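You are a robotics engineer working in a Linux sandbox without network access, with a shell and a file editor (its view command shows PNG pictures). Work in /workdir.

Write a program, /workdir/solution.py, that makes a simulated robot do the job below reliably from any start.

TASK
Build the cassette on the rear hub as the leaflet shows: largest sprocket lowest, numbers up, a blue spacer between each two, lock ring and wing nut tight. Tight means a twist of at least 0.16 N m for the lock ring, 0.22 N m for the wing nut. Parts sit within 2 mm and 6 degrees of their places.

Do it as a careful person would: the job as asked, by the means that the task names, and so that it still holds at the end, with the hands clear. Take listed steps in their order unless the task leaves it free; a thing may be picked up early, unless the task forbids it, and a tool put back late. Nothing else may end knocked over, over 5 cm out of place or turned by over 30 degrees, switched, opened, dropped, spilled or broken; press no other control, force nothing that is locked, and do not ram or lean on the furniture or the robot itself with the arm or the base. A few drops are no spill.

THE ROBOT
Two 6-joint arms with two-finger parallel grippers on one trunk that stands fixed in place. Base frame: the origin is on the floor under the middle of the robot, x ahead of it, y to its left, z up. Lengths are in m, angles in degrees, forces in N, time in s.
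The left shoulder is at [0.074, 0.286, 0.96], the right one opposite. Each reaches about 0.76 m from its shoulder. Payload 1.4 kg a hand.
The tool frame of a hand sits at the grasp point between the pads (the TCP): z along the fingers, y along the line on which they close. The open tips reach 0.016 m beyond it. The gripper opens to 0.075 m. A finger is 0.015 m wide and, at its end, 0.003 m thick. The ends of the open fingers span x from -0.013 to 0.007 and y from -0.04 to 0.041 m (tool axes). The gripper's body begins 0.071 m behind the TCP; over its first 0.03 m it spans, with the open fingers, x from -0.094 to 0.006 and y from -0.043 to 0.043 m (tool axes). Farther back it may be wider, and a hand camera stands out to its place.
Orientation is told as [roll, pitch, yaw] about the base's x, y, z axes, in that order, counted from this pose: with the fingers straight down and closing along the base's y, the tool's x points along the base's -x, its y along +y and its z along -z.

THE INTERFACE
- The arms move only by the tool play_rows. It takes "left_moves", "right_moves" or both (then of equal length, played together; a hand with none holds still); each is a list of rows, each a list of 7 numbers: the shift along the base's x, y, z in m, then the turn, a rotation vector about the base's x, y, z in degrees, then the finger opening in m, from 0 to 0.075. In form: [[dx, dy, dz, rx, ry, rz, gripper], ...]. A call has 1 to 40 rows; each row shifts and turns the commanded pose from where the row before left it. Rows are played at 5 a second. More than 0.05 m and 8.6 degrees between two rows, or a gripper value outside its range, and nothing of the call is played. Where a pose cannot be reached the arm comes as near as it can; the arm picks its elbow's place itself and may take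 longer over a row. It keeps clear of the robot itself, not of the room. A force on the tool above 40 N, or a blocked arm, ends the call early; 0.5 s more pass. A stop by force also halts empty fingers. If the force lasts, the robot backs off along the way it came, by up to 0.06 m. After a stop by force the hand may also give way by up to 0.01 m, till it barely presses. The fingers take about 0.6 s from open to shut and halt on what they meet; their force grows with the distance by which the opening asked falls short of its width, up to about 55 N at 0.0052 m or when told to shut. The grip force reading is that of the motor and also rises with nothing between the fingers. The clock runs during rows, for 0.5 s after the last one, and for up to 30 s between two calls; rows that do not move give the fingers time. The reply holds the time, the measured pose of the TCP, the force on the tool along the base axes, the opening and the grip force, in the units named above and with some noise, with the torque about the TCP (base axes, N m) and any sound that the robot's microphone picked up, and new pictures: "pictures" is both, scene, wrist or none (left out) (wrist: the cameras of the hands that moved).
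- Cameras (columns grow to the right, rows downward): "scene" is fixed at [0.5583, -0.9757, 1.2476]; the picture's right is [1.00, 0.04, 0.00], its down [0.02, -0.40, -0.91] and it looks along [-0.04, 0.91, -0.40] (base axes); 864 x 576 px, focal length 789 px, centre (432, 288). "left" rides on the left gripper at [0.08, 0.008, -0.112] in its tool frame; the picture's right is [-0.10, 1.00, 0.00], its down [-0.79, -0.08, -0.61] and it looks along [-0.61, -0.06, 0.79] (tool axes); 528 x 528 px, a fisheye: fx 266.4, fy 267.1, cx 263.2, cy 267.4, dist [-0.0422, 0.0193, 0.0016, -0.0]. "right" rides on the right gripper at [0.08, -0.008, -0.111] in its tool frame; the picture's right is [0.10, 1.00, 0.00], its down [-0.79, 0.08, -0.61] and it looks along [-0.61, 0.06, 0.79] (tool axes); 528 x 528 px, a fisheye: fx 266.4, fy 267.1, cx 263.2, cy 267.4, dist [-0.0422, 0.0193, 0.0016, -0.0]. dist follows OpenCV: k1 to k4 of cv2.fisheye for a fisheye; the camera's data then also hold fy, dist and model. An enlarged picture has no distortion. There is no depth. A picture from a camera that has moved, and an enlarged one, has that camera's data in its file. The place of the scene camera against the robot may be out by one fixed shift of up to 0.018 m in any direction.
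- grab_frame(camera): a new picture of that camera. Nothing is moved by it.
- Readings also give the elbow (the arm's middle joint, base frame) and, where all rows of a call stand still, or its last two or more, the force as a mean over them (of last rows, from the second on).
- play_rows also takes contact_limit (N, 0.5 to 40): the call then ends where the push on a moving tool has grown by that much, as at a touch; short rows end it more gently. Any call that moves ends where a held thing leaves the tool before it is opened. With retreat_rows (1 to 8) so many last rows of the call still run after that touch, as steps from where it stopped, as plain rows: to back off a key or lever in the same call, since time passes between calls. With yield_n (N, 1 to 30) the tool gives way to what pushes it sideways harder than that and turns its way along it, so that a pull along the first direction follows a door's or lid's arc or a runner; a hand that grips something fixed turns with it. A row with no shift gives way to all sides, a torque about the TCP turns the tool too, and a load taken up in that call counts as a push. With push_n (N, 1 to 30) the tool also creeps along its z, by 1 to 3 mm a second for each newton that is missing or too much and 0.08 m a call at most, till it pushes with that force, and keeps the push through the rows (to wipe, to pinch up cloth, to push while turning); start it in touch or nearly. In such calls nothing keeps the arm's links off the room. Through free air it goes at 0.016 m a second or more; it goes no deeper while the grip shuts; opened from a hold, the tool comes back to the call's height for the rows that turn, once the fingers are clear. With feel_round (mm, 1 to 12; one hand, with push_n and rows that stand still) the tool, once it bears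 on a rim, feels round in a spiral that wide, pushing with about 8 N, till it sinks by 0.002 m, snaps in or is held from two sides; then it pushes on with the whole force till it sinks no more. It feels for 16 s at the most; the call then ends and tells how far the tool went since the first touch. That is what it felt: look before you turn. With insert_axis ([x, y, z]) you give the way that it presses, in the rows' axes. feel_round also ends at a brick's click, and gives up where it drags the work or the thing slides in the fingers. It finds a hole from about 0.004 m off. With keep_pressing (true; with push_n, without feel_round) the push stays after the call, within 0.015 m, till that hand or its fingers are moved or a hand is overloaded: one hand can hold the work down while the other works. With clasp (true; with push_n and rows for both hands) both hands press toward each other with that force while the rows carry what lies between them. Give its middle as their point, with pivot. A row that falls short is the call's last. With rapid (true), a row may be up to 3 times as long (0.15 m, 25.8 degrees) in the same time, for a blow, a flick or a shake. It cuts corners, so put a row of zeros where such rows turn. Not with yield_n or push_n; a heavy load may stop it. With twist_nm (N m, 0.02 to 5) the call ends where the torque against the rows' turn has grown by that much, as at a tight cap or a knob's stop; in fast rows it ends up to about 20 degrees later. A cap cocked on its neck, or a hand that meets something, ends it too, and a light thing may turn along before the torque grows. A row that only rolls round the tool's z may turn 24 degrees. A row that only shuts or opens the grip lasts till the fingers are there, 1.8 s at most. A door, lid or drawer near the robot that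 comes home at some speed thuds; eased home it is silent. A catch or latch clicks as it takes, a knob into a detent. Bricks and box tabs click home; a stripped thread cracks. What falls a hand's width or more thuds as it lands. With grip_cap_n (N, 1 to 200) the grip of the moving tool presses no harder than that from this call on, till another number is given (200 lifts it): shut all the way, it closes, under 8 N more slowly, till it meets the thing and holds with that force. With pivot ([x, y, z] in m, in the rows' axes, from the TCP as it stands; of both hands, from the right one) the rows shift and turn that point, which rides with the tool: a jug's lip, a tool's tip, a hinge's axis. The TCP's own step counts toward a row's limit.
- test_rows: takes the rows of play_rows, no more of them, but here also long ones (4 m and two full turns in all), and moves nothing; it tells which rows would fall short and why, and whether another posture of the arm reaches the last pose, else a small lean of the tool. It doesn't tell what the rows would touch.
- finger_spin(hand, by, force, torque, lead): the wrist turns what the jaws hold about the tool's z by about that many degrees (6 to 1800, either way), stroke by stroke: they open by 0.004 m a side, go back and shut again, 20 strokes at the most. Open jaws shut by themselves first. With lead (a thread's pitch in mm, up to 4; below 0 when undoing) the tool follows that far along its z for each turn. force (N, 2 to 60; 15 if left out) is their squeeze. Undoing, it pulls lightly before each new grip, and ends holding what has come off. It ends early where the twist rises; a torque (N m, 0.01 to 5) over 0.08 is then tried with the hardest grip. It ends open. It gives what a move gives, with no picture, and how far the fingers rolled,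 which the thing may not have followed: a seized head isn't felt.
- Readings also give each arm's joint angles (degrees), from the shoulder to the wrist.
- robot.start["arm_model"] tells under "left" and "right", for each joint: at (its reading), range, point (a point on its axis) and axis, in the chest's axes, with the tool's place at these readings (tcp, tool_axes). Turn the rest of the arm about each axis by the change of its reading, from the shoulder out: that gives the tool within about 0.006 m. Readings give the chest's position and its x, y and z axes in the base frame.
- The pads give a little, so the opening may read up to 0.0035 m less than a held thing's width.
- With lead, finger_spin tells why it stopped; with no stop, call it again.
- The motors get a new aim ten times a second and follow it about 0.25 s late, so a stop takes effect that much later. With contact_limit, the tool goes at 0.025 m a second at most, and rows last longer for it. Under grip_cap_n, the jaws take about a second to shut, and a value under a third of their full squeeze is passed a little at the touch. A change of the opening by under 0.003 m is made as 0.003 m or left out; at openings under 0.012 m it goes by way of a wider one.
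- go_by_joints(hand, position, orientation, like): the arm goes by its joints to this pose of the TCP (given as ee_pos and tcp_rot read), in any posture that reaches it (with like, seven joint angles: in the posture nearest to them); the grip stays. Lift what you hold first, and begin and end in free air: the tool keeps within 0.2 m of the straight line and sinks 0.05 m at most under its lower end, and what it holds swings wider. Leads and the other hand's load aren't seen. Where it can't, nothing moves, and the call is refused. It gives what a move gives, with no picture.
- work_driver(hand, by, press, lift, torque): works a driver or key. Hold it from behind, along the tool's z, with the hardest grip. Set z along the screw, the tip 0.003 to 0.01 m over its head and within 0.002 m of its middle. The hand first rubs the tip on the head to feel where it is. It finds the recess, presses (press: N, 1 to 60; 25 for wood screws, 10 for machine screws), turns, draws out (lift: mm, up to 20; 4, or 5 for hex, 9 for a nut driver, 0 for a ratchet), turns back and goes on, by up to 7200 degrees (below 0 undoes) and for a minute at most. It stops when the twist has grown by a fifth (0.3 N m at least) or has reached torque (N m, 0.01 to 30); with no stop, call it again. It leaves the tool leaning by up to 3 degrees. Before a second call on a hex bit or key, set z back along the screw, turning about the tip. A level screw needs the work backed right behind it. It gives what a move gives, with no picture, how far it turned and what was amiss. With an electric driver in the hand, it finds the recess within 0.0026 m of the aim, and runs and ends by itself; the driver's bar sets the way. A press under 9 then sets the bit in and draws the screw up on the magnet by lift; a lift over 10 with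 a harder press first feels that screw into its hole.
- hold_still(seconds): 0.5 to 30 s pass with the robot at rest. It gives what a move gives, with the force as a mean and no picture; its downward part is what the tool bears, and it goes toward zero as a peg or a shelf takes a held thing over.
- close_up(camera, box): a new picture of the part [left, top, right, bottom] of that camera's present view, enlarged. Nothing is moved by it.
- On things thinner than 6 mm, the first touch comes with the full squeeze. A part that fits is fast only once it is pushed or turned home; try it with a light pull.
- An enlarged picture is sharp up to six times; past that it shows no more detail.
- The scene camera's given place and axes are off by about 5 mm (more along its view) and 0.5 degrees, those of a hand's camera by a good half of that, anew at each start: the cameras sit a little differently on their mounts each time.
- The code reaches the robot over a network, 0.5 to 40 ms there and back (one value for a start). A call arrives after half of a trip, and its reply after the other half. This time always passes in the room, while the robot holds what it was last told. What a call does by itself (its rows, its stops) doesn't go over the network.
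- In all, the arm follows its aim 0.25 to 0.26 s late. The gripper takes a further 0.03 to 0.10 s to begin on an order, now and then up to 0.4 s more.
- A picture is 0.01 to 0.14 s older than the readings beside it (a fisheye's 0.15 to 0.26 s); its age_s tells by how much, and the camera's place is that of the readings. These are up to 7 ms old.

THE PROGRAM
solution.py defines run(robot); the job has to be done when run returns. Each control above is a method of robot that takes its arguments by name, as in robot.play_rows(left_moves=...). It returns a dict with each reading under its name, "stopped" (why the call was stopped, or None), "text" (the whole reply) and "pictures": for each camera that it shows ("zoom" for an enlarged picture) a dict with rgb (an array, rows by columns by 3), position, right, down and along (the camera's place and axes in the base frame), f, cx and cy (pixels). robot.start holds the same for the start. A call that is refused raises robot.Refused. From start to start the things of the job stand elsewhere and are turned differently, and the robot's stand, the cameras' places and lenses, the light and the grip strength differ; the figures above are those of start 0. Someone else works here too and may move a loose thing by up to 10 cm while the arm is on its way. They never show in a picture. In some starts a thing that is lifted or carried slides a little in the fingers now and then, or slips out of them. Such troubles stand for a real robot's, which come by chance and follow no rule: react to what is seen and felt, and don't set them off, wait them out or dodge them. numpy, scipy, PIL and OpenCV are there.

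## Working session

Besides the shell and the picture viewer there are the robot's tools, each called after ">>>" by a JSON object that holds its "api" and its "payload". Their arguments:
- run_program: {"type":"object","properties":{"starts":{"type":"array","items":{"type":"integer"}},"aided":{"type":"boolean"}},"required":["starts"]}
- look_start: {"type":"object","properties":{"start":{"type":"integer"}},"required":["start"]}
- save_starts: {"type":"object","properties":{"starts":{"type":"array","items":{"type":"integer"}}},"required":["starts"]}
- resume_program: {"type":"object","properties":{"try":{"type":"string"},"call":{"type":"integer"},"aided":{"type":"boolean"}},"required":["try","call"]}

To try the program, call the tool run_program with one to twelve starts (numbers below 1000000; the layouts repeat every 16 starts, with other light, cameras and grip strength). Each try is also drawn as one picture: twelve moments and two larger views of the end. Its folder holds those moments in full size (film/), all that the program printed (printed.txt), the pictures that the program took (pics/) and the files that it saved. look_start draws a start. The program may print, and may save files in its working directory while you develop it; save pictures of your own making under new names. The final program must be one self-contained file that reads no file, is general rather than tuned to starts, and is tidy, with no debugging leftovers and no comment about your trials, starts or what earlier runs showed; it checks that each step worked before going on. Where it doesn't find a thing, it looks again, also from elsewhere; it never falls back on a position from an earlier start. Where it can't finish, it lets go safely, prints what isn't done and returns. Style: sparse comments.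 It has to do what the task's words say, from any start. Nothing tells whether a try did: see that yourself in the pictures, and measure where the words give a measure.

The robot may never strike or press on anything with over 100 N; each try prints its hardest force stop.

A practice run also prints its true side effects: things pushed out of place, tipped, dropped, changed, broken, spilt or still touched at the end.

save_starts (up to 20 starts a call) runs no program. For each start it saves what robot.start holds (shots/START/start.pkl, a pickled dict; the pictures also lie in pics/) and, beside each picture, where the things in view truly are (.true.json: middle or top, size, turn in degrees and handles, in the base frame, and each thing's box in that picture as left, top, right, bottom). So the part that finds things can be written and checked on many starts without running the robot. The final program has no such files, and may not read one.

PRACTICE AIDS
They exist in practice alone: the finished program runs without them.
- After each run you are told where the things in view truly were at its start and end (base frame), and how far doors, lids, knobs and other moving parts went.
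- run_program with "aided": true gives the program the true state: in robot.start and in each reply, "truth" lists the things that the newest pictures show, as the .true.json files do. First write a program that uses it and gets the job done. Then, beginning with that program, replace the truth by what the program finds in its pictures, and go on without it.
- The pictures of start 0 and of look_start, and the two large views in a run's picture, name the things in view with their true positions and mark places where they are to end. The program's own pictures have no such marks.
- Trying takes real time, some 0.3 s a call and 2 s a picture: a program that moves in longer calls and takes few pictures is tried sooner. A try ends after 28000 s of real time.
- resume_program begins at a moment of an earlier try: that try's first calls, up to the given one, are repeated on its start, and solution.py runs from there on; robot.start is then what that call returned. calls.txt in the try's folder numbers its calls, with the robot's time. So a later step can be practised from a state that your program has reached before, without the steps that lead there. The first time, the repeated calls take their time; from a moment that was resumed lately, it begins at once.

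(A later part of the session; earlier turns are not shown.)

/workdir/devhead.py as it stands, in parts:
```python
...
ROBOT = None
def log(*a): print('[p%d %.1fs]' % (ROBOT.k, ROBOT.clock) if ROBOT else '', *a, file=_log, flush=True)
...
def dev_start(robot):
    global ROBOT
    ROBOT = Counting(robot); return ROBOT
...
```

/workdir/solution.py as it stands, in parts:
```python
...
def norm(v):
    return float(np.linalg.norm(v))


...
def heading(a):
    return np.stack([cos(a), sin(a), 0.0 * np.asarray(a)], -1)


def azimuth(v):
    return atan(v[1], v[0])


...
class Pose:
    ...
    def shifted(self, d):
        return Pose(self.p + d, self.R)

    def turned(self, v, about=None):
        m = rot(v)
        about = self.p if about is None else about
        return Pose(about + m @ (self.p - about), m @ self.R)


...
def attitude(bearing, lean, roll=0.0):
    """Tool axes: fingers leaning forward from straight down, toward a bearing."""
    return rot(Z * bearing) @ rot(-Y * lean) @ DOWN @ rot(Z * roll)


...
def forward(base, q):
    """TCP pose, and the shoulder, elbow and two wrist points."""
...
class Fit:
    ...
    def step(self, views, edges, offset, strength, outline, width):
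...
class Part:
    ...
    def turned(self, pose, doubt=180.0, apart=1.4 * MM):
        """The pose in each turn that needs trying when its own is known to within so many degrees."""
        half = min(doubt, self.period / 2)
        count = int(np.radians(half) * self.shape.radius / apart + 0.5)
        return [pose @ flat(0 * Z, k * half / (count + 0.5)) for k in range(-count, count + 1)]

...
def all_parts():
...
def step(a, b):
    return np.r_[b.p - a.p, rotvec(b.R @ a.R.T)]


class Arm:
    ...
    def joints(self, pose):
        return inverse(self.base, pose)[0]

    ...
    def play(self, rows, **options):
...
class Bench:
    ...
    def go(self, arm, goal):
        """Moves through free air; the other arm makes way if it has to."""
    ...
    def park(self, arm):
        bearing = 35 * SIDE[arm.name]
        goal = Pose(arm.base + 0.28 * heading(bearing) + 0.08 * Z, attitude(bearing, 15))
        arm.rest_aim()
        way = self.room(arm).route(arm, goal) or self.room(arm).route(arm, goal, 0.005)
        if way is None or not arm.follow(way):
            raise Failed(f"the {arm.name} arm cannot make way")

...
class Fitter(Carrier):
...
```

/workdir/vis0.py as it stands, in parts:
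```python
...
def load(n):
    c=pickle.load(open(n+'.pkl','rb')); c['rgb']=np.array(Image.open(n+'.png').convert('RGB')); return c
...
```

```bash
cd /workdir && cat src/f_bench.py src/g_hold.py src/h_job.py src/i_fit.py
```

```text
# ---------------------------------------------------------------- the bench and what is on it

TABLE, STANDS = 0.74, 0.021
CELL, GOOD = 0.25, 0.5
CELLS = [np.array([x, y, TABLE + STANDS]) for y in (0.42, 0.17, -0.08, -0.33) for x in (0.31, 0.56)]


class Bench:
    def __init__(self, robot):
        self.arms = {name: Arm(robot, name) for name in HANDS}
        self.parts, self.built, self.hub = all_parts(), [], None

    @property
    def table(self):
        return TABLE if self.hub is None else self.hub.p[2] - HUB_HEIGHT

    def room(self, arm, without=None, alone=False):
        balls = np.zeros((0, 4)) if alone else balls_of(self.arms[OTHER[arm.name]])
        if self.hub is None:
            return Room(TABLE + HUB_HEIGHT + AXLE_TOP + 0.01, [], balls)
        x, y, z = self.hub.p
        posts = [(x, y, r * MM, z + low * MM, z + high * MM) for r, low, high in
                 ((5, 0, 28), (17.5, -38, 0), (30, -135, -38), (82, -150, -133))]
        for part in self.parts:
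            if part.pose is not None and part is not without:
                points = part.pose @ part.hull
                middle = points.mean(0)
                reach = np.hypot(*(points - middle)[:, :2].T).max()
                posts.append((*middle[:2], reach, points[:, 2].min(), points[:, 2].max()))
        return Room(self.table, posts, balls)

    def go(self, arm, goal):
        """Moves through free air; the other arm makes way if it has to."""
        arm.rest_aim()
        way = self.room(arm).route(arm, goal)
        if way is None:
            self.park(self.arms[OTHER[arm.name]])
            way = self.room(arm).route(arm, goal)
        if way is None or not arm.follow(way):
            raise Failed(f"the {arm.name} arm has no clear way")

    def park(self, arm):
        bearing = 35 * SIDE[arm.name]
        goal = Pose(arm.base + 0.28 * heading(bearing) + 0.08 * Z, attitude(bearing, 15))
        arm.rest_aim()
        way = self.room(arm).route(arm, goal) or self.room(arm).route(arm, goal, 0.005)
        if way is None or not arm.follow(way):
            raise Failed(f"the {arm.name} arm cannot make way")

    def look_down_on(self, point, again=0):
        arm = min(self.arms.values(), key=lambda arm: norm(point - arm.base))
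        room = self.room(arm, alone=True)
        for pose in lookouts(arm, point, [0.38], range(70 - 10 * again, 30, -5), [(0, 25, -25)[again % 3]], [12]):
            spare, gap = room.fits(arm, pose, OPEN)
            if spare > 6 and gap > 0.025:
                self.go(arm, pose)
                return arm
        return None

    def taken(self, part, pose):
        return any(norm((other.pose @ other.middle - pose @ part.middle)[:2]) < other.radius + part.radius / 2 + 5 * MM
                   for other in self.parts if other.pose is not None)

    def scan(self, cell, wanted, again):
        """Looks over a cell for the wanted parts; gives the places where the hub may stand."""
        arm = self.look_down_on(cell, again)
        if arm is None:
            return []
        if arm.mount_score < 0.55:
            arm.calibrate()
        kinds, spots, feet, seen = [part.name for part in self.parts], [], [], []
        for dx, dy in itertools.product((-CELL / 4, CELL / 4), repeat=2):
            point = np.array([cell[0] + dx, cell[1] + dy, self.table])
            view = overhead(arm.close_up(point + 0.02 * Z + 0.125 * RING, 0), point + 0.015 * Z, 0.15)
            feet += green_feet(view, point + 0.015 * Z)
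            for part in {part.name: part for part in wanted}.values():
                for stand in [part.stand] + [3 * MM] * (again > 0 and part.stand > 10 * MM):
                    spots += [(*spot, part) for spot in part.spots(view, point + stand * Z, kinds.count(part.name))]
        missed, read, pose = [], arm.read, arm.pose
        for _, guesses, kind in sorted(spots, key=lambda spot: -spot[0]):
            part, at = next((p for p in wanted if p.name == kind.name and p.pose is None), None), guesses[0] @ kind.middle
            if part is None or self.taken(part, guesses[0]) or any(k is kind and norm(p - at) < 0.015 for k, p in missed):
                continue
            view = arm.close_up(at, part.shape.radius + 0.018)
            fit = part.find([view], guesses, 0.018, 3, [arm.blind()])
            if fit.score > GOOD and part.has_colour(view, fit.pose):
                part.pose = fit.pose
                seen.append((part, arm.pose.inv @ fit.pose))
            else:
                missed.append((kind, at))
        for part, held in seen:
            if part.height < 5 * MM and part.pose.tilt < 6:
                arm.learn_tilt(arm.pose @ held, 0.04 / part.radius)
        for part, held in seen:
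            part.pose = arm.pose @ held
        return [(misfit, arm.corrected(read) @ pose.inv @ foot) for misfit, foot in feet]

    def survey(self, near=None):
        """Finds the hub and each part whose place is not known, going over the bench up to three times."""
        for again in range(3):
            feet = []
            for cell in CELLS if near is None else sorted(CELLS, key=lambda cell: norm(cell - near)):
                wanted = [part for part in self.parts if part.pose is None]
                if wanted or self.hub is None and not any(misfit < 0.012 for misfit, _ in feet):
                    feet += self.scan(cell, wanted, again)
            for _, guess in sorted(feet, key=lambda foot: foot[0])[:4]:
                if self.hub is None:
                    self.find_hub(guess)
            lost = [part.name for part in self.parts if part.pose is None] + ["hub"] * (self.hub is None)
            if not lost:
                return
        raise Failed("cannot find the " + ", ".join(lost))

    def hub_views(self, hub):
        eye = self.arms["left"]
        return [eye.close_up(hub @ np.array([[0, 0, AXLE_TOP], [0, 0, -0.045]]), 0.03),
                eye.close_up(hub @ (0.08 * RING + FOOT.high * Z), 0.01)]

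    def find_hub(self, guess):
        eye = self.arms["left"]
        room = self.room(eye, alone=True)
        for pose in lookouts(eye, guess.p - 0.04 * Z, (0.3, 0.34, 0.38), (45, 40, 35), (0, 25, -25), [12]):
            spare, gap = room.fits(eye, pose, OPEN)
            if spare > 6 and gap > 0.015:
                self.go(eye, pose)
                views, blind = self.hub_views(guess), [eye.blind()]
                turns = [guess.turned(Z * (quarter + turn)) for quarter in (0, 90) for turn in range(-9, 10, 3)]
                foot = locate(views[1:], Shape([FOOT], BARREL), turns, 0.03, (1, 1, 3), blind, tries=5).pose
                fit = locate(views, HUB, [foot, foot @ flat(0 * Z, 180)], 0.012, (3, 3, 2), blind, tries=4)
                if fit.score > 0.4:
                    self.hub = eye.learn_tilt(fit.pose, 0.3)
                return


# ---------------------------------------------------------------- ways to hold a part

TIP_WIDTH = 11.8 * MM


class Hold:
    """tool: the tool's pose in the part's frame. width: of what lies between the pads."""

    def __init__(self, tool, width, force, clear=7 * MM):
        self.tool, self.width, self.force, self.opening = tool, width, force, min(OPEN, width + 2 * clear)
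        self.low = (tool @ CORNER)[2]


def leaning(turn, lean, at, depth):
    """A tool pose with a level closing line, whose pads pass through a point and reach so deep under it."""
    slope = max(sin(lean) / cos(lean), 1e-3)
    back = depth * slope
    front = min(depth / slope, TIP_WIDTH / cos(lean) - back)
    R = attitude(turn, lean)
    return Pose(at - heading(turn) * (front - back) / 2 - depth * Z - R @ CORNER, R)


def rim_holds(part, lean):
    """Across the part, from above."""
    turns, width, height, depth = range(0, 360, 10), 2 * part.radius, 0.0, 2 * MM
    if isinstance(part, Sprocket):
        turns, width = range(10, 360, 20), width * cos(10)
    elif part.name == "lock ring":
        height = 4.5 * MM
    elif part.name == "sleeve":
        height, depth = 18 * MM, 4 * MM
    elif part.name == "wing nut":
        turns, height = (0, 180), 4 * MM
    return [Hold(leaning(turn, lean, height * Z, depth), width, 25) for turn in turns]


def strain(arm, pose):
    q, spare = inverse(arm.base, pose)
    return max(0, 18 - spare) * 2 + 0.15 * abs(q[4]) + 0.04 * abs(q[5]) if spare > 5 else np.inf


def easiest(arm, room, choices):
    """Of (poses, opening, label), the clear one that strains the arm least: (strain, label)."""
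    rated = [(max(strain(arm, pose) for pose in choice[0]), choice) for choice in choices]
    for cost, (poses, opening, label) in sorted(rated, key=lambda r: r[0]):
        if cost < np.inf and all(room.fits(arm, pose, opening)[1] > 2 * MM for pose in poses):
            return cost, label
    return np.inf, None


# ---------------------------------------------------------------- fetching a part

ABOVE = 0.045


def fuse(sightings):
    """The mean of (position, direction of view, weight); a camera tells distance least well."""
    infos = [weight * (np.eye(3) - 0.97 * np.outer(ray, ray)) for _, ray, weight in sightings]
    return np.linalg.solve(sum(infos), sum(info @ p for info, (p, _, _) in zip(infos, sightings)))


class Carrier(Bench):
    """One arm carries a part while the other one's camera watches the hub.

    The arms disagree by millimetres, so each has its own pose of the hub, for watching and for working.
    """

    def __init__(self, robot):
        super().__init__(robot)
        self.arm = self.eye = self.part = self.hold = self.held = self.yaw = None
        self.posts, self.watched, self.sites = {}, {}, {}

    def plan(self, part):
        best = (np.inf,)
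        for lean, arm in itertools.product(range(0, 61, 4), self.arms.values()):
            if lean < best[0]:
                room = self.room(arm, part, alone=True)
                tools = [(part.pose @ hold.tool, hold) for hold in rim_holds(part, lean)]
                cost, hold = easiest(arm, room, [([t, t.shifted(ABOVE * Z)], h.opening, h) for t, h in tools])
                if hold:
                    more, yaw = self.plan_turn(arm, part, hold)
                    best = min(best, (lean + max(cost, more), arm, hold, yaw), key=lambda b: b[0])
        if best[0] == np.inf:
            raise Failed(f"no arm can bring the {part.name} to the hub")
        self.part, (_, self.arm, self.hold, self.yaw) = part, best
        self.eye = self.arms[OTHER[self.arm.name]]

    def tools_at_hub(self, part, hold, yaw):
        return [self.hub @ flat(z * Z, yaw) @ hold.tool for z in (ABOVE, max(part.seat, 0) + 6 * MM)]

    def plan_turn(self, arm, part, hold):
        turns = np.arange(0, 360, SPLINE if isinstance(part, Sprocket) else 10)
        choices = [(self.tools_at_hub(part, hold, yaw), hold.opening, yaw) for yaw in turns]
        return easiest(arm, Room(self.table, [], []), choices)

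    def find_again(self):
        """Finds the part from above the place where it was seen."""
        arm, part = self.arm, self.part
        view = arm.close_up(part.pose @ part.hull, 0.035)
        for radius in (0.016, 0.035):
            fit = part.find([view], part.turned(part.pose), radius, 3, [arm.blind()])
            if fit.score > GOOD and part.has_colour(view, fit.pose):
                twins = [p for p in self.parts if p.name == part.name and p.pose is not None and p not in self.built]
                min(twins, key=lambda p: norm(p.pose.p - fit.pose.p)).pose = part.pose
                part.pose = fit.pose
                return
        part.pose = None
        raise Failed(f"the {part.name} is not where it was")

    def look_closely(self, pose, radius, tilt):
        arm, part = self.arm, self.part
        view = arm.close_up(pose @ part.hull, radius + 3 * MM)
        return locate([view], part.shape, [pose], radius, (tilt, tilt, 2 if part.period else 0.01), [arm.blind()])

    def pick(self):
        arm, part, hold = self.arm, self.part, self.hold
        arm.grip(hold.opening)
        self.go(arm, (part.pose @ hold.tool).shifted(ABOVE * Z))
        self.find_again()
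        if part.height < 5 * MM:
            part.pose = arm.learn_tilt(part.pose, 0.04 / part.radius)
        arm.settle((part.pose @ hold.tool).shifted(0.012 * Z), 1.5 * MM)
        fit = self.look_closely(part.pose, 5 * MM, 2)
        log('close', '%.2f' % fit.score, brief(part.pose.inv @ fit.pose))
        if fit.score < GOOD:
            raise Failed(f"the {part.name} has moved")
        part.pose = fit.pose
        arm.settle(part.pose @ hold.tool)
        self.held = arm.pose.inv @ part.pose
        arm.grip(0, hold.force)
        if abs(arm.width - hold.width) > 5 * MM:
            raise Failed(f"the fingers missed the {part.name}")
        arm.glide(arm.target.shifted(ABOVE * Z))
        part.pose, arm.load = None, self.held @ part.hull
        self.check_held()

    def check_held(self):
        arm, part = self.arm, self.part
        fit = self.look_closely(arm.pose @ self.held, 4 * MM, 4)
        log('held', '%.2f' % fit.score, brief(self.held.inv @ arm.pose.inv @ fit.pose), 'w %.1f' % (arm.width * 1000))
        if fit.score > GOOD:
            self.held = arm.pose.inv @ fit.pose

    def stack(self):
        """The hub with what is on it."""
        bodies = [Placed(body, self.hub.inv @ part.pose) for part in self.built[-4:] for body in part.shape.bodies]
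        return Shape([*AXLE, *FREEHUB, *bodies, *(FLANGE if len(self.built) < 4 else [])], BARREL)

    def watch(self):
        """Brings the other camera to where it sees the hub's top past the carrying hand, and finds the hub."""
        arm, eye = self.arm, self.eye
        tools = self.tools_at_hub(self.part, self.hold, self.yaw)
        room, hand = self.room(eye, alone=True), hand_shape(self.hold.width)
        room.balls = np.vstack([arm_balls(arm.base, arm.joints(tool), OPEN, arm.load) for tool in tools])
        rings = self.hub @ np.vstack([0.016 * RING + z * Z for z in (0, 0.01, 0.03)])
        choices = lookouts(eye, self.hub.p, (0.21, 0.24, 0.28, 0.33), (40, 30, 22), (0, 25, -25), (25, 8), (0, 50, -50, 90, -90))
        for pose in itertools.chain(self.posts.get(eye.name, ()), choices):
            spare, gap = room.fits(eye, pose, OPEN)
            camera = (pose @ eye.mount).p
            if spare > 6 and gap > 0.015 and all(hand.hides(t.inv @ rings, t.inv @ camera).mean() < 0.3 for t in tools):
                break
        else:
            raise Failed("there is no place to watch from")
        self.posts[eye.name] = [pose]
        if eye.opening < OPEN:
            eye.grip(OPEN)
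        if norm(eye.target.p - pose.p) > 5 * MM or norm(step(eye.target, pose)[3:]) > 5:
            self.go(eye, pose)
        radius, guess = (0.008, self.watched[eye.name]) if eye.name in self.watched else (0.022, self.hub)
        view = eye.close_up(guess @ np.array([[0, 0, AXLE_TOP], [0, 0, -0.045]]), 0.018 + radius)
        fit = locate([view], self.stack(), [guess], radius, (2, 2, 2), [eye.blind(), arm.blind()])
        log('hub', eye.name, '%.2f' % fit.score, brief(fit.pose))
        if fit.score < 0.4:
            raise Failed("the hub is not where it was")
        self.watched[eye.name] = fit.pose

    def tool_for(self, pose):
        """The tool's pose that brings the held part to a pose in the hub's frame."""
        return self.sites.get(self.arm.name, self.hub) @ pose @ self.held.inv

    def sight(self, radius):
        """The held part's pose in the hub's frame."""
        arm, part, stack = self.arm, self.part, self.stack()
        arm.rest()
        guess, hub = arm.pose @ self.held, self.sites.get(arm.name, self.hub)
        points = np.vstack([guess @ part.hull, hub @ (0.02 * RING - 0.025 * Z), hub @ (AXLE_TOP * Z)])
        view = arm.close_up(points, radius)
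        own = locate([view], part.shape, [guess], 3 * MM, (4, 4, 2 if part.period else 0.01), [arm.blind(), (stack, hub)])
        if own.score < 0.4:
            raise Failed(f"the {part.name} is not in the fingers")
        self.held = arm.pose.inv @ own.pose
        slack = 2 if radius > 8 * MM else 0.5
        under = locate([view], stack, [hub], radius, [slack] * 3, [arm.blind(), (part.shape, own.pose)], tries=5)
        if under.score < 0.35:
            raise Failed("the hub is not where it was")
        self.sites[arm.name] = under.pose
        found = under.pose.inv @ own.pose
        log('  own', '%.2f %.2f' % (own.score, under.score), brief(found), 'slip', (guess.inv @ own.pose).p * 1000, 'site', (hub.inv @ under.pose).p * 1000, arm.force)
        if DEV_EYE:
            eye = self.eye
            hub = self.watched[eye.name]
            guess = hub @ found
            fingers = [Placed(body, self.held.inv) for body in hand_shape(arm.width).solids]
            v = eye.close_up(guess @ part.hull, 6 * MM)
            fit = locate([v], Shape(part.shape.bodies, fingers), [guess], 4 * MM, (2, 2, 2 if part.period else .01), [eye.blind(), (stack, hub)])
            g = hub.inv @ fit.pose; rays = [unit(hub.R.T @ (fit.pose.p - v.pose.p)), unit(under.pose.R.T @ (own.pose.p - view.pose.p))]
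            I = [np.eye(3) - np.outer(r, r) for r in rays]; p = np.linalg.solve(I[0] + I[1], I[0] @ g.p + I[1] @ found.p)
            log('     eye %.2f' % fit.score, 'tri', p * 1000, 'depth err own %.2f eye %.2f' % ((found.p - p) @ rays[1] * 1000, (g.p - p) @ rays[0] * 1000), 'miss %.2f' % (norm(I[1] @ (found.p - p)) * 2000))
            record('pair', name=part.name, views=[slim(view), slim(v)], hubs=[under.pose, hub], poses=[found, g], stack=stack, hand=(hand_shape(arm.width), found @ self.held.inv))
        return found

    def bring(self):
        if DEV_EYE:
            self.watch()
        first = self.arm.name not in self.sites
        self.go(self.arm, self.tool_for(flat(ABOVE * Z, self.yaw)))
        self.sight(0.022 if first else 0.01)

    def line_up(self, goal, within):
        for _ in range(4):
            self.arm.settle(self.tool_for(goal), within)
            miss = step(self.sight(4 * MM), goal)
            if norm(miss[:2]) < 1.3 * within and abs(miss[2]) < 2 * within and norm(miss[3:]) < 2500 * within:
                return


# ---------------------------------------------------------------- putting a part on the hub

class Fitter(Carrier):
    def slide(self, goal, pace=1.0 * MM, shake=0.8 * MM):
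        self.arm.creep(self.tool_for(goal), pace, shake)

    def at(self, height):
        return flat(height * Z, self.yaw)

    def thread_on(self, mouth):
        """Sets the part straight over what begins at this height; tells whether it went on."""
        self.line_up(self.at(mouth + 4 * MM), 0.45 * MM)
        site = self.sites[self.arm.name]
        self.slide(self.at(mouth - 6 * MM))
        return self.sight(6 * MM).p[2] < mouth - 3 * MM

    def hook_on(self, low):
        """Hooks the bore's low side over the freehub and draws it in; tells whether it went on."""
        def tipped(offset, height, tilt):
            return self.at(height).shifted(offset * low).turned(tilt * np.cross(Z, low))

        self.line_up(tipped(1.8 * MM, 4.5 * MM, 5), 0.5 * MM)
        self.slide(tipped(1.8 * MM, -1.5 * MM, 5), shake=0)
        self.sight(3 * MM)
        self.slide(tipped(-2 * MM, -3.5 * MM, 5), pace=0.5 * MM)
        self.sight(4 * MM)
        self.slide(tipped(-1 * MM, -7 * MM, 0), pace=0.5 * MM)
        return self.sight(6 * MM).p[2] < -3 * MM

    def let_go(self):
        arm = self.arm
        arm.grip(self.hold.opening)
        arm.load = np.zeros((0, 3))
        arm.glide(arm.target.shifted(Z * (self.tool_for(self.at(ABOVE)).p[2] - arm.target.p[2])), 0.4)

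    def seated(self):
        arm, part, stack = self.arm, self.part, self.stack()
        hub = self.sites[arm.name]
        view = arm.close_up(np.vstack([hub @ self.at(part.seat) @ part.hull, hub @ (AXLE_TOP * Z)]), 6 * MM)
        hub = locate([view], stack, [hub], 4 * MM, [0.5] * 3, [arm.blind(), (part.shape, hub @ self.at(part.seat))]).pose
        fit = locate([view], part.shape, [hub @ self.at(part.seat)], 3 * MM, (2, 2, 3 if part.period else 0.01),
                     [arm.blind(), (stack, hub)])
        found = hub.inv @ fit.pose
        log('seated?', '%.2f' % fit.score, brief(found), 'seat', part.seat * 1000)
        return fit.score > 0.4 and abs(found.p[2] - part.seat) < 1.8 * MM and found.tilt < 4
```

```bash
cd /workdir && cat devhead.py dev.py exp/e7.py mk.sh lg.sh show.py
```

```text
# ---- dev helpers
import pickle, io, sys, base64, zlib, time, traceback
np.set_printoptions(precision=2, suppress=True, linewidth=200)
_log = open('log.txt', 'w'); _pics = {}; _keepalive = []
class Counting:
    def __init__(self, robot): self.__dict__.update(r=robot, n=0, k=0, clock=0, start=robot.start, Refused=robot.Refused, last=None)
    def __getattr__(self, name):
        f = getattr(self.r, name)
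        def call(**k):
            self.n += 1; r = f(**k); self.clock = r.get('clock', self.clock); self.last = r
            for p in (r.get('pictures') or {}).values(): self.k += 1; _pics[id(p['rgb'])] = (self.k, p['rgb'])
            for old in list(_pics)[:-30]: del _pics[old]
            if r.get('stopped'): log('   STOPPED', name, r['stopped'])
            if 'ound' in r.get('text', '') and 'sound' in r.get('text', '').lower(): log('   SOUND', [l for l in r['text'].split('\n') if 'sound' in l.lower()])
            return r
        return call
ROBOT = None
def log(*a): print('[p%d %.1fs]' % (ROBOT.k, ROBOT.clock) if ROBOT else '', *a, file=_log, flush=True)
def brief(p): return '%s yaw %.1f tilt %s' % (p.p * 1000, p.yaw, rotvec(swing(Z, p.R[:, 2]))[:2])
class Pk(pickle.Pickler):
    def persistent_id(self, o):
        if isinstance(o, type) and globals().get(o.__name__) is o: return ('cls', o.__name__)
        if isinstance(o, Counting): return ('robot', 0)
        if isinstance(o, np.ndarray) and o.ndim == 3 and o.dtype == np.uint8: return ('pic', _pics.get(id(o), (0,))[0])
_recf = open('rec.pkl', 'wb'); _rec = Pk(_recf)
def record(tag, **k):
    d = dict(tag=tag, n=ROBOT.n, **k); _rec.dump(d); _recf.flush()
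_locate = locate
def locate(views, shape, guess, *a, **k):
    f = _locate(views, shape, guess, *a, **k)
    fr = sys._getframe(1); record('locate', where=fr.f_code.co_name + '<' + fr.f_back.f_code.co_name, views=[slim(v) for v in views], shape=shape, guess=guess, a=a, k=k, pose=f.pose, score=f.score)
    return f
def slim(v):
    d = dict(v.__dict__); d['rgb'] = _pics.get(id(v.rgb), (0,))[0]; d.pop('smooth'); return d
def dev_start(robot):
    global ROBOT
    ROBOT = Counting(robot); return ROBOT
def true_pose(robot, name):
    t = [t for t in robot.start['truth'] if name in t['name']][0]
    return flat([*t['centre'][:2], t['foot_top_z'][0]], t['yaw'])
def state(b):
    for p in b.parts: log('   ', p.name, brief(p.pose) if p.pose is not None else None)
    log('    hub', brief(b.hub) if b.hub is not None else None, [a.offset[3:] for a in b.arms.values()])
def dump_state(b, name='state.pkl'):
    d = dict(parts=[None if p.pose is None else (p.pose.p, p.pose.R) for p in b.parts], hub=None if b.hub is None else (b.hub.p, b.hub.R), built=len(b.built),
             arms={n: dict(base=a.base, offset=a.offset, tilt_info=a.tilt_info, tilt_sum=a.tilt_sum, mount=(a.mount.p, a.mount.R), given=(a.given_mount.p, a.given_mount.R), mount_score=a.mount_score,
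                           lens={k: v for k, v in a.lens.items() if k != 'rgb'}, read=(a.read.p, a.read.R), aim=(a.aim.p, a.aim.R), opening=a.opening, width=a.width) for n, a in b.arms.items()}, n=ROBOT.n)
    pickle.dump(d, open(name, 'wb'))
DEV_EYE = True
"""offline helpers"""
import os,glob,json,pickle,sys,time
import numpy as np, cv2
from PIL import Image
_src=''.join(open(f).read() for f in sorted(glob.glob('/workdir/src/[a-x]_*.py')))
exec(compile(_src,'solution_src','exec'))
from mont import mont
np.set_printoptions(precision=2,suppress=True,linewidth=170)
def loadpic(n):
    n=n.replace('.png','')
    c=pickle.load(open(n+'.pkl','rb')) if os.path.exists(n+'.pkl') else json.load(open(n+'.json'))
    c['rgb']=np.array(Image.open(n+'.png').convert('RGB')); return c
def loadview(n):
    c=loadpic(n); return View(c,camera_pose(c))
def overlay(view,items,k=2,gamma=1.0,crop=None):
    im=(255*(view.rgb/255.)**gamma).astype(np.uint8)
    im=cv2.resize(im,None,fx=k,fy=k,interpolation=cv2.INTER_CUBIC); al=[]
    for it in items:
        shape,pose=it[:2]; others=it[2] if len(it)>2 else ()
        _,px,n,o=shape.edges(view,pose,others); al.append(px)
        for p,oo in zip(px,o):
            cv2.circle(im,tuple(int(round(x*16)) for x in (p+0.5)*k-0.5),12,(255,0,0) if oo else (0,200,0),-1,cv2.LINE_AA,4)
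    if crop and len(np.vstack(al)):
        px=np.vstack(al)*k; c=(px.max(0)+px.min(0))/2; h=np.ptp(px,axis=0).max()*0.58+6
        M=np.array([[crop/2/h,0,crop/2-c[0]*crop/2/h],[0,crop/2/h,crop/2-c[1]*crop/2/h]])
        im=cv2.warpAffine(im,M,(crop,crop),flags=cv2.INTER_AREA)
    return im
def truth(i):
    T={}
    for c in ['scene','left','right']:
        for t in json.load(open(f'/workdir/shots/{i}/pics/000_{c}.true.json'))['things']:
            T[(t['name'],tuple(t['centre']))]=t
    return list(T.values())
def groups(items,sh,span=5,rq=0.5):
    """items: (view,pose[,others]); prints radial/height residual for each circle or silhouette of the model"""
    G={}
    for it in items:
        v,pose=it[:2]
        P,px,n,o=sh.edges(v,pose,it[2] if len(it)>2 else ())
        off,st=edge_peaks(cv2.GaussianBlur(v.rgb.astype(np.float32),(0,0),0.8),px,n,span)
        b=(st/(1+(off/(.7*span))**2)**2).argmax(1); r=np.arange(len(P)); m=off[r,b]; s=st[r,b]
        gr,gz=[((v.project(pose@(P+MM*d))-px)*n).sum(1) for d in (unit(P*[1,1,0]),Z)]
        lv=np.array(sorted({round(x*1000,2) for bb in sh.bodies if hasattr(bb,'low') for x in (bb.low,bb.high)}))
        for p,*row in zip(P*1000,gr,gz,m,s):
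            z=round(p[2],2) if len(lv) and abs(lv-p[2]).min()<1e-3 else 999
            G.setdefault((z,round(np.hypot(*p[:2])/rq)*rq),[]).append(row)
    for k in sorted(G):
        A=np.array(G[k]); ok=A[:,3]>.3
        if len(A)<15*len(items)/4 : continue
        if ok.sum()<10: print(k,'n',len(A),'not seen'); continue
        B=A[ok]; w=np.ones(len(B))
        for _ in range(10):
            x=np.linalg.solve((B[:,:2].T*w)@B[:,:2]+np.eye(2)*3,(B[:,:2].T*w)@B[:,2]); e=B[:,2]-B[:,:2]@x; w=1/(1+(e/.8)**2)**2
        print(k,'n',len(A),'seen %.2f'%(np.sum(abs(e)<1)/len(A)),'dr %.2f dz %.2f'%tuple(x))
class Up(pickle.Unpickler):
    def persistent_load(self,k): return globals()[k[1]] if k[0]=='cls' else k[1]
def records(run):
    u=Up(open(run+'/rec.pkl','rb')); out=[]
    while True:
        try: out.append(u.load())
        except (EOFError,pickle.UnpicklingError): return out
def fat(run,d):
    v=View.__new__(View); v.__dict__.update(d); v.rgb=np.array(Image.open(picfiles(run)[d["rgb"]-1]).convert('RGB')); v.smooth=cv2.GaussianBlur(v.rgb.astype(np.float32),(0,0),.8); return v
def brief(p): return '%s yaw %.1f tilt %s'%(p.p*1000,p.yaw,rotvec(swing(Z,p.R[:,2]))[:2])
def picfiles(run): return sorted((f for f in glob.glob(run+'/pics/*_zoom.png')),key=lambda f:int(os.path.basename(f).split('_')[0]))
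def cells014(st):
    run=f'runs/014_start{st}'; R=records(run); out=[]
    for f in picfiles(run):
        c=json.load(open(f[:-3]+'json'))
        for r in R:
            if abs(c['f']-r['view']['focal'][0])<.01 and abs(c['cx']-r['view']['centre'][0])<.01 and norm(r['view']['pose'].p-c['position'])<.02:
                d=dict(r['view']); d['rgb']=picfiles(run).index(f)+1; out.append((fat(run,d),r['cell'],r['blind']))
    return out
def log(*a): print(*a)
def record(*a,**k): pass
def offline(run,cls=None,name='state.pkl'):
    d=pickle.load(open(run+'/'+name,'rb')); cls=cls or Carrier
    class R: pass
    st=pickle.load(open('/workdir/shots/0/start.pkl','rb')); r=R(); r.start=st; b=cls(r)
    for p,x in zip(b.parts,d['parts']): p.pose=None if x is None else Pose(*x)
    b.hub=Pose(*d['hub'])
    for n,a in b.arms.items():
        e=d['arms'][n]; a.base=e['base']; a.offset=e['offset']; a.mount=Pose(*e['mount']); a.read=Pose(*e['read']); a.aim=Pose(*e['aim'])
    return b
def rehome(v,hub):
    w=View.__new__(View); w.__dict__.update(v.__dict__); w.pose=hub.inv@v.pose; return w
def polarity(items,sh,span=3):
    """residual (px) against the brightness step along the normal"""
    M=[]
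    for it in items:
        v,pose=it[:2]; P,px,n,o=sh.edges(v,pose,it[2] if len(it)>2 else ())
        off,st=edge_peaks(v.smooth,px,n,span); b=(st/(1+(off/2)**2)**2).argmax(1); r=np.arange(len(P)); m=off[r,b]; s=st[r,b]
        a,c=[sample(v.smooth,(px+(m+d)[:,None]*n)[None])[0].mean(1) for d in (-2.5,2.5)]
        M.append(np.c_[m,a,c,o][(s>.6)&(abs(m)<2)])
    M=np.vstack(M); d=np.log((M[:,2]+5)/(M[:,1]+5))
    for lo,hi in ((-9,-1.2),(-1.2,-.6),(-.6,-.2),(.2,.6),(.6,1.2),(1.2,9)):
        k=(d>lo)&(d<hi)&(M[:,3]>0)
        if k.sum()>20: print('  outside/inside log ratio',lo,hi,'n',k.sum(),'median %.2f'%np.median(M[k,0]))
Prism.bevel=0.0
def run(robot):
    robot=dev_start(robot); b=Fitter(robot); t=time.process_time()
    try:
        b.survey(); dump_state(b)
        P=b.parts; seq=[P[2],P[11],P[4],P[13]]; z=-38*MM
        for p in seq:
            p.seat=z; z+=p.height
            b.plan(p); log('=====',p.name,b.arm.name,'lean %.0f'%np.degrees(np.arccos(-b.hold.tool.R[2,2])),'yaw',b.yaw)
            b.pick(); b.bring()
            for k in range(3):
                if isinstance(p,Sprocket):
                    f=(b.at(0)@b.hold.tool).R[:,1]; ok=b.hook_on(unit(np.cross(f,Z)))
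                else: ok=b.thread_on(0)
                log('went on',ok)
                if ok: break
            b.slide(b.at(p.seat+3.5*MM),2*MM); b.sight(4*MM)
            b.let_go(); log('seated',b.seated()); p.pose=b.hub@b.at(p.seat); b.built.append(p)
    except Exception: log(traceback.format_exc())
    log('cpu',time.process_time()-t)
#!/bin/sh
# mk.sh exp.py : build an experiment solution
cd /workdir; cat src/[a-x]_*.py devhead.py "$1" > solution.py; python3 -c "import ast;ast.parse(open('solution.py').read())"
#!/bin/sh
# lg.sh run [grep -v pattern]
grep -v -E '^\s+(\^|~|File|[a-z_.]+\(|raise)' runs/$1/log.txt | grep -v -E "${2:-zzzz}" | sed -E 's/ +/ /g; s/\[ /[/g; s/ \]/]/g' | cut -c1-${W:-190}
"""show.py run [sel] : list locate records; with indices draws overlays to /tmp/m.png"""
from dev import *
run=sys.argv[1]; R=[r for r in records(run) if r['tag']=='locate']
def others(r): return r['k'].get('others',r['a'][2] if len(r['a'])>2 else ())
sel=[]
for a in sys.argv[2:]:
    if a[0]=='p': lo,hi=(a[1:].split(':')*2)[:2]; sel+=[k for k,r in enumerate(R) if int(lo)<=r['views'][0]['rgb']<=int(hi)]
    elif ':' in a: sel+=list(range(len(R)))[slice(*[int(x) if x else None for x in a.split(':')])]
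    elif a[0]=='<': sel+=[k for k,r in enumerate(R) if r['score']<float(a[1:])]
    else: sel.append(int(a)%len(R))
for k in sel or range(len(R)):
    r=R[k]; print(k,'p%d'%r['views'][0]['rgb'],r['where'],'r%.0f'%(r['shape'].radius*1e3),'%.2f'%r['score'],brief(r['pose']))
if sel and not os.environ.get('NOPIC'):
    ims=[]; S=int(os.environ.get('S',400))
    for k in sel:
        r=R[k]
        for d in r['views']:
            im=cv2.resize(overlay(fat(run,d),[(r['shape'],r['pose'],others(r))],2,.7,S if os.environ.get('CROP') else None),(S,S),interpolation=cv2.INTER_AREA); cv2.putText(im,'%d p%d %.2f'%(k,d['rgb'],r['score']),(4,16),0,.55,(255,255,0),2); ims.append(im)
    mont(ims,'/tmp/m.png',min(len(ims),1600//S),1)
```

View /workdir/start0/pics/000_scene.png

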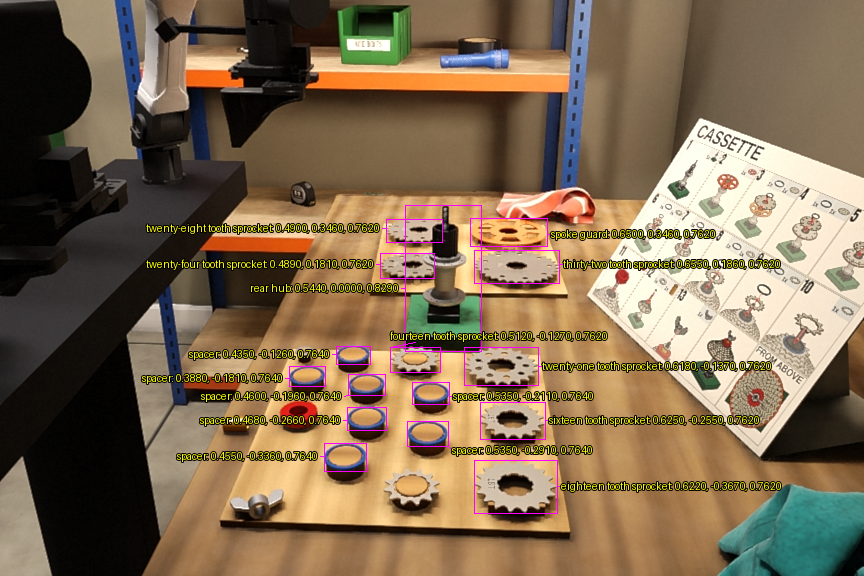

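```bash
cd /workdir && ./lg.sh 020_start0 'settle|eye' | tail -32; echo; ./lg.sh 020_start2 'settle|eye' | tail -12
```

```text
[p96 201.9s] own 0.57 0.60 [0.44 -0.6 -32.24] yaw 100.1 tilt [-0.74 -0.65] slip [-0.8 -0.09 0.33] site [-0.19 -0.39 0.15] [-0.1 0.7 2.2]
[p98 206.8s] seated? 0.78 [0.19 -0.21 -38.] yaw 100.0 tilt [-0.95 -0.69] seat -38.0
[p98 206.8s] seated True
[p98 206.8s] ===== 16-tooth sprocket right lean 44 yaw 40.0
[p100 219.5s] close 0.88 [-0.82 -0.55 -0.55] yaw 0.2 tilt [0. 0.]
[p101 232.9s] held 0.82 [1.71 -0.19 0.06] yaw -0.1 tilt [0.05 -0.04] w 66.8
[p102 232.9s] hub left 0.74 [539.39 -4.26 901.83] yaw -90.9 tilt [0.86 -0.5]
[p103 236.6s] own 0.86 0.72 [5.03 0.36 49.64] yaw 38.9 tilt [0.58 0.8] slip [-0.06 0.01 0.16] site [-1.36 -0.2 0.25] [-1.3 -1.1 -0.9]
[p105 247.4s] own 0.86 0.67 [-1.87 -0.16 0.9] yaw 40.1 tilt [-4.1 -3.17] slip [-0.01 -0.21 0.03] site [0.18 0.21 -1.37] [1.4 -0.1 0.]
[p107 256.9s] own 0.82 0.67 [-2.02 0. 3.88] yaw 40.2 tilt [-4.04 -3.37] slip [-0.02 -0.21 -0.18] site [1.18 0.95 -0.23] [0.4 -0.2 -0.2]
[p109 266.4s] own 0.85 0.66 [-1.3 1.67 5.66] yaw 40.2 tilt [-3.77 -3.44] slip [0.03 -0.09 -0.32] site [0.21 -0.02 -0.05] [2.1 0.9 -0.9]
[p111 269.5s] own 0.84 0.69 [-1.08 1.04 4.39] yaw 40.1 tilt [-3.96 -3.37] slip [-0.16 0. -0.06] site [-0.33 -0.06 0.16] [-0.6 0.5 -0.6]
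[p113 272.2s] own 0.83 0.70 [-1.38 1.72 2.19] yaw 40.1 tilt [-3.68 -3.16] slip [-0.23 0.02 -0.04] site [-0.14 -0.17 -0.26] [-0.2 0.7 1.2]
[p115 276.3s] own 0.81 0.69 [-1.13 1.31 0.14] yaw 40.1 tilt [-3.16 -2.86] slip [-0.09 0.18 -0.07] site [0.24 0.33 0.32] [2.4 2.6 1.8]
[p117 279.4s] own 0.82 0.70 [-2.8 3.37 0.73] yaw 39.9 tilt [1.28 0.23] slip [-0.4 0.02 0.04] site [0.62 -0.14 0.8] [2.3 1. 1.7]
[p118 279.4s] went on False
[p119 289.9s] own 0.82 0.68 [-1.08 0.92 0.6] yaw 40.3 tilt [-4.2 -3.25] slip [-0.07 0.26 -0.2] site [-0.3 0.4 -0.73] [2.3 2.4 -0.3]
[p121 299.4s] own 0.83 0.68 [-0.05 0.72 4.45] yaw 40.1 tilt [-4.16 -3.46] slip [-0.09 -0.2 0.01] site [-0.52 -0.38 0.23] [0.8 0.2 0.1]
[p123 309.6s] own 0.85 0.67 [-1.19 0.86 3.95] yaw 40.2 tilt [-3.82 -3.29] slip [-0.1 0.04 -0.2] site [-0.26 -0.16 -0.26] [0.6 0.6 -0.8]
[p125 312.6s] own 0.83 0.69 [-1.52 1.35 0.44] yaw 40.2 tilt [-3.53 -3.11] slip [0.22 0.24 -0.02] site [0.51 0.34 -0.01] [1.4 0.6 0.8]
[p127 316.8s] own 0.82 0.70 [-1.44 1.63 0.12] yaw 40.0 tilt [-3.12 -2.87] slip [-0.07 -0.29 -0.03] site [0.09 -0.33 0.06] [2.2 2.1 0.1]
[p129 320.1s] own 0.85 0.71 [-2.36 3.02 0.6] yaw 40.2 tilt [0.94 0.42] slip [-0.19 -0.34 -0.07] site [0.13 -0.46 0.94] [2.5 0.5 1.2]
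[p130 320.1s] went on False
[p131 330.7s] own 0.83 0.64 [-0.66 1.38 5.04] yaw 40.2 tilt [-4.06 -3.28] slip [-0.38 -0.15 0.04] site [-1.05 0.15 -1.17] [-2.1 -1.3 -0.9]
[p133 333.8s] own 0.86 0.68 [-0.96 1.76 0.81] yaw 40.2 tilt [-3.8 -3.09] slip [-0.09 0.05 -0.15] site [-0.03 -0.09 -0.09] [0.5 0.1 0.9]
[p135 337.3s] own 0.83 0.67 [-1.57 2.71 0.14] yaw 40.2 tilt [-2.93 -2.53] slip [0.1 0.02 -0.] site [0.09 0.02 0.29] [3. 2.4 1.3]
[p137 340.4s] own 0.83 0.71 [-4.09 4.67 0.4] yaw 40.3 tilt [0.55 -0.12] slip [-0.25 0.02 -0.06] site [0.76 -0.05 0.77] [1.7 0.5 1.7]
[p138 340.4s] went on False
[p139 344.5s] Traceback (most recent call last):
<run_path>.Failed: the 16-tooth sprocket is not in the fingers

[p139 344.5s] cpu 34.838978759

[p74 158.6s] own 0.71 0.65 [0.37 0.14 -29.97] yaw 110.0 tilt [0.13 -0.11] slip [-0.52 -0.34 -0.1] site [-0.11 0.15 -0.21] [0.1 0.2 1.]
[p76 163.3s] seated? 0.77 [0.32 -0.23 -37.48] yaw 110.0 tilt [-0.54 -0.17] seat -38.0
[p76 163.3s] seated True
[p76 163.3s] ===== 16-tooth sprocket left lean 48 yaw 40.0
[p78 182.6s] close 0.87 [-0.14 0.59 -0.21] yaw 0.2 tilt [0.11 -0.16]
[p78 194.9s] STOPPED play_rows stopped in row 3 (left hand): the held thing left the tool; the commanded pose is now the measured one
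[p79 198.0s] held 0.23 [3.3 1.02 -4.92] yaw -0.4 tilt [0.55 -0.04] w 0.0
[p80 208.8s] hub right 0.67 [486.43 206.65 902.97] yaw -90.2 tilt [0.65 -0.2]
[p81 213.3s] Traceback (most recent call last):
<run_path>.Failed: the 16-tooth sprocket is not in the fingers

[p81 213.3s] cpu 22.76224985
```

```bash
cd /workdir && ./lg.sh 020_start0 'eye' | grep -E 'settle|own|=====' | sed -n 1,60p | cut -c1-110; python3 -c "import mujoco" 2>&1 | tail -1
```

```text
[p61 57.8s] ===== spacer right lean 44 yaw 100
[p62 68.2s] settle 0 [-0.53 0.75 0.09 0.2 -0.11 0.14]
[p63 71.8s] settle 0 [0.83 0.14 0.46 0.21 -0.14 0.14]
[p63 73.9s] settle 1 [-0.27 0.04 -0.14 -0.15 0.26 0.12]
[p66 88.2s] own 0.85 0.83 [20.13 -1.95 42.65] yaw 99.4 tilt [-0.12 -1.17] slip [-0.3 0. 0.16] site [-21.59 1.1
[p67 92.2s] settle 0 [-1.92 0.58 -3.07 -0.21 0.34 -0.14]
[p67 94.3s] settle 1 [1.28 -0.62 0.93 -0.19 0.01 -0.19]
[p67 96.4s] settle 2 [-0.02 0.18 -0.17 0.25 -0.1 0.28]
[p68 97.2s] own 0.87 0.65 [-0.64 0.23 4.23] yaw 99.8 tilt [-0.01 -0.35] slip [0.03 0.19 -0.06] site [0.72 -0.2
[p69 99.5s] settle 0 [0.07 -0.01 0.74 0.3 -0.04 0.39]
[p69 101.7s] settle 1 [0.77 -0.51 2.64 -0. -0.2 0.02]
[p69 103.8s] settle 2 [-0.23 0.29 0.44 0.04 -0.29 0.02]
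[p69 105.9s] settle 3 [0.27 0.29 1.74 -0.04 0.01 -0.11]
[p70 106.6s] own 0.85 0.63 [-0.61 -0.75 1.63] yaw 100.1 tilt [-0.2 -0.13] slip [0.23 0.05 -0.] site [0.83 0.7 
[p71 109.0s] settle 0 [-0.19 0.03 1.62 -0.01 0.01 0.16]
[p71 111.1s] settle 1 [0.51 0.43 1.32 0.27 0.05 -0.14]
[p71 113.2s] settle 2 [-0.19 -0.57 -1.78 -0.06 0.1 -0.24]
[p71 115.3s] settle 3 [0.41 0.23 0.52 -0.07 -0.02 -0.21]
[p72 116.1s] own 0.89 0.67 [0.29 -0.52 3.63] yaw 100.3 tilt [-0.04 0.11] slip [-0.09 0.53 0.11] site [-0.58 -0
[p73 118.4s] settle 0 [0.05 0.41 0. -0.22 0.16 -0.2]
[p74 119.2s] own 0.87 0.67 [0.06 -0.15 4.13] yaw 100.2 tilt [0.05 0.19] slip [-0.19 0.29 -0.03] site [0.02 -0.
[p76 122.8s] own 0.89 0.62 [-0. -0.07 0.04] yaw 100.1 tilt [0.37 0.32] slip [-0.28 0.02 0.11] site [0.19 -0.01
[p77 125.9s] settle 0 [1.12 0.7 1.15 -0.08 -0. 0.05]
[p77 128.0s] settle 1 [-0.68 -0.4 -4.25 -0.18 0.17 0.05]
[p77 130.1s] settle 2 [-0.28 0.4 -0.65 -0.23 0.26 0.15]
[p77 132.3s] settle 3 [0.22 -0.4 -1.65 0.25 -0.05 -0.26]
[p78 133.0s] own 0.87 0.68 [0.33 0.29 5.81] yaw 100.2 tilt [-0.06 -0.15] slip [-0.26 0.24 0.03] site [-0.73 -0
[p79 135.3s] settle 0 [0.62 -0.02 -0.24 0.2 -0.07 -0.09]
[p79 137.5s] settle 1 [-0.68 -0.52 -1.44 0.15 0.02 -0.09]
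[p79 139.6s] settle 2 [0.52 0.48 4.66 -0.07 0.01 -0.02]
[p79 141.7s] settle 3 [0.22 0.38 1.46 0.02 -0.16 -0.02]
[p80 142.4s] own 0.87 0.64 [-0.02 -0.83 2.24] yaw 100.0 tilt [-0.12 -0.04] slip [0.22 0.35 -0.14] site [0.05 0
[p81 144.8s] settle 0 [0.51 -0.29 -1.09 0.01 -0.06 0.16]
[p81 146.9s] settle 1 [0.31 -0.59 -1.49 -0.33 -0.14 -0.11]
[p81 149.1s] settle 2 [0.11 -0.29 -1.09 0.01 -0.06 0.06]
[p81 151.2s] settle 3 [0.11 0.11 -0.59 0.01 -0.06 -0.04]
[p82 151.9s] own 0.88 0.68 [-0.55 -0.31 4.76] yaw 100.1 tilt [-0.15 0.01] slip [-0.4 -0.05 0.25] site [0.77 -0
[p83 154.2s] settle 0 [0.37 -1.01 -1.14 -0.08 0.05 -0.15]
[p83 156.4s] settle 1 [-0.13 1.19 1.36 0.03 -0. 0.13]
[p83 158.5s] settle 2 [-0.53 0.19 -0.04 0.03 -0. 0.03]
[p83 160.6s] settle 3 [0.27 0.09 0.86 0.08 -0.09 0.03]
[p84 161.3s] own 0.89 0.67 [0.73 -0.14 3.31] yaw 100.0 tilt [-0.15 -0.13] slip [-0.19 0.1 0.13] site [-0.66 -0
[p86 165.0s] own 0.85 0.67 [0.08 0.03 -1.78] yaw 99.7 tilt [-0.04 0.07] slip [0.15 0.34 -0.17] site [-0.35 0.3
[p87 168.1s] settle 0 [0.64 0.5 3.29 0.33 -0.23 -0.06]
[p87 170.2s] settle 1 [0.14 -0. 1.49 0.13 -0. -0.03]
[p87 172.3s] settle 2 [0.24 0.5 0.99 0.22 -0.18 0.07]
[p87 174.4s] settle 3 [1.04 0.4 0.29 -0.03 0.14 -0.]
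[p88 175.2s] own 0.87 0.66 [-0.29 -1.22 2.91] yaw 100.0 tilt [0.01 -0.16] slip [-0.16 -0.07 -0.02] site [0.8 0
[p89 177.5s] settle 0 [0.91 -0.5 -0.06 -0.01 0.08 0.08]
[p89 179.6s] settle 1 [0.11 0. -0.56 -0.06 0.17 0.18]
[p89 181.8s] settle 2 [-0.89 -0.7 -2.56 -0.51 0.14 -0.17]
[p89 183.9s] settle 3 [0.51 0.6 0.24 -0.07 -0.07 -0.17]
[p90 184.6s] own 0.89 0.69 [1.08 -0.44 4.06] yaw 100.3 tilt [-0.19 0.08] slip [-0.13 -0.22 -0.25] site [-0.26 
[p91 186.9s] settle 0 [0.56 0.86 0.11 -0.13 -0.1 -0.18]
[p91 189.1s] settle 1 [0.26 0.46 -2.19 0.04 0. -0.06]
[p91 191.2s] settle 2 [-0.34 -0.64 -0.69 0. 0.21 -0.09]
[p91 193.3s] settle 3 [0.06 0.46 0.81 0.1 0.04 0.01]
[p92 194.0s] own 0.89 0.68 [0.37 -0.02 3.17] yaw 100.2 tilt [-0.02 -0.18] slip [0.05 0.17 0.27] site [-0.07 -0
[p94 197.5s] own 0.88 0.68 [-0.09 0.14 -2.76] yaw 100.1 tilt [0.02 -0.08] slip [0.27 -0.01 -0.24] site [0.07 0
[p96 201.9s] own 0.57 0.60 [0.44 -0.6 -32.24] yaw 100.1 tilt [-0.74 -0.65] slip [-0.8 -0.09 0.33] site [-0.19 
```

```bash
cd /workdir && cat >> devhead.py <<'EOF'
class Ck(pickle.Pickler):
    def persistent_id(self, o):
        if isinstance(o, type) and globals().get(o.__name__) is o: return ('cls', o.__name__)
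        if isinstance(o, Counting): return ('robot', 0)
        if isinstance(o, Part): return ('part', self.parts.index(o))
        if isinstance(o, np.ndarray) and o.ndim == 3 and o.dtype == np.uint8: return ('zeros', o.shape)
def checkpoint(b, tag):
    f = io.BytesIO(); p = Ck(f); p.parts = b.parts
    p.dump((b.__dict__, [(q.pose, q.seat) for q in b.parts], ROBOT.n))
    open('ck_%d_%s.pkl' % (ROBOT.n, tag.replace(' ', '')), 'wb').write(f.getvalue()); log('CK', ROBOT.n, tag)
def restore(cls, data=None):
    parts = all_parts()
    class U(pickle.Unpickler):
        def persistent_load(self, k): return {'cls': lambda: globals()[k[1]], 'robot': lambda: ROBOT, 'part': lambda: parts[k[1]], 'zeros': lambda: np.zeros(k[1], np.uint8)}[k[0]]()
    d, ps, n = U(io.BytesIO(data or base64.b64decode(CK))).load()
    b = cls.__new__(cls); b.__dict__.update(d)
    for q, (pose, seat) in zip(parts, ps): q.pose, q.seat = pose, seat
    if ROBOT: ROBOT.n = n
    return b
CK = None
EOF
cat > mk.sh <<'EOF'
#!/bin/sh
# mk.sh exp.py [checkpoint file] : build an experiment solution
cd /workdir; cat src/[a-x]_*.py devhead.py "$1" > solution.py
[ -n "$2" ] && echo "CK = '$(base64 -w0 $2)'" >> solution.py
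python3 -c "import ast;ast.parse(open('solution.py').read())"
EOF
cat > exp/e8.py <<'EOF'
def run(robot):
    robot=dev_start(robot); b=Fitter(robot); rng=np.random.default_rng(1)
    def rows_of(poses): return [step(a,c) for a,c in zip(poses,poses[1:])]
    def cyc(arm,back,prof):
        q=arm.joints(arm.aim); P=[forward(arm.base,q+t*back)[0] for t in [0]+prof]
        return np.array(rows_of(P))
    def upback(arm,h):
        q=arm.joints(arm.aim); d=arm.joints(arm.aim.shifted(h*Z))-q
        return d
    for name,p,lean in (('right',(.54,-.05,.97),44),('left',(.45,.2,.97),12),('right',(.40,-.35,.96),8)):
        arm=b.arms[name]; p=np.array(p); home=Pose(p,attitude(azimuth(p-arm.base),lean))
        b.go(arm,home)
        log(name,lean,'up8',upback(arm,.008))
        for mode in ('cart8','joint','jointslow','dither8','steps'):
            res=[]; t0=robot.clock
            for trial in range(6):
                goal=home.shifted(rng.uniform(-.006,.006,3)).turned(rng.uniform(-1,1,3)); r=[]
                before,arm.aim=arm.aim,goal
                for k in range(3):
                    miss=step(arm.read if k else before,goal)
                    if mode=='cart8': rows=np.diff([0,1,.6,.25,0,0])[:,None]*np.r_[.003*heading(azimuth(p-arm.base)+90)+.008*Z,0,0,0]
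                    elif mode in('joint','jointslow'):
                        d=upback(arm,.008); d=np.where(abs(d)<1,np.sign(d+1e-9),d); d[0]=.6
                        rows=cyc(arm,d,[1,1,.5,0,0] if mode=='joint' else [1,1,.7,.4,.2,.07,0,0])
                    elif mode=='dither8':
                        d=upback(arm,.008); d=np.where(abs(d)<1,np.sign(d+1e-9),d); d[0]=.6
                        rows=cyc(arm,d,[1,-.85,.7,-.58,.46,-.36,.26,-.17,.08,0,0])
                    else:
                        if k==0: rows=np.diff([0,1,1,.66,.66])[:,None]*np.r_[.018*Z,0,0,0]
                        else: rows=np.zeros((3,6)); miss=miss+np.r_[Z*.006*(2-k),0,0,0]
                    rows[0]+=miss; arm.play(rows); r.append(step(goal,arm.read)*[1000,1000,1000,1,1,1])
                arm.play(np.zeros((4,6))); r.append(step(goal,arm.read)*[1000,1000,1000,1,1,1])
                res.append(r)
            res=np.array(res); rms=np.sqrt((res**2).mean(0))
            log(mode,'t %.1f'%((robot.clock-t0)/6),' | '.join('%.2f %.2f %.2f'%(norm(x[:2]),x[2],norm(x[3:])) for x in rms))
        b.park(arm)
EOF
./mk.sh exp/e8.py
```

```text
(no output)
```

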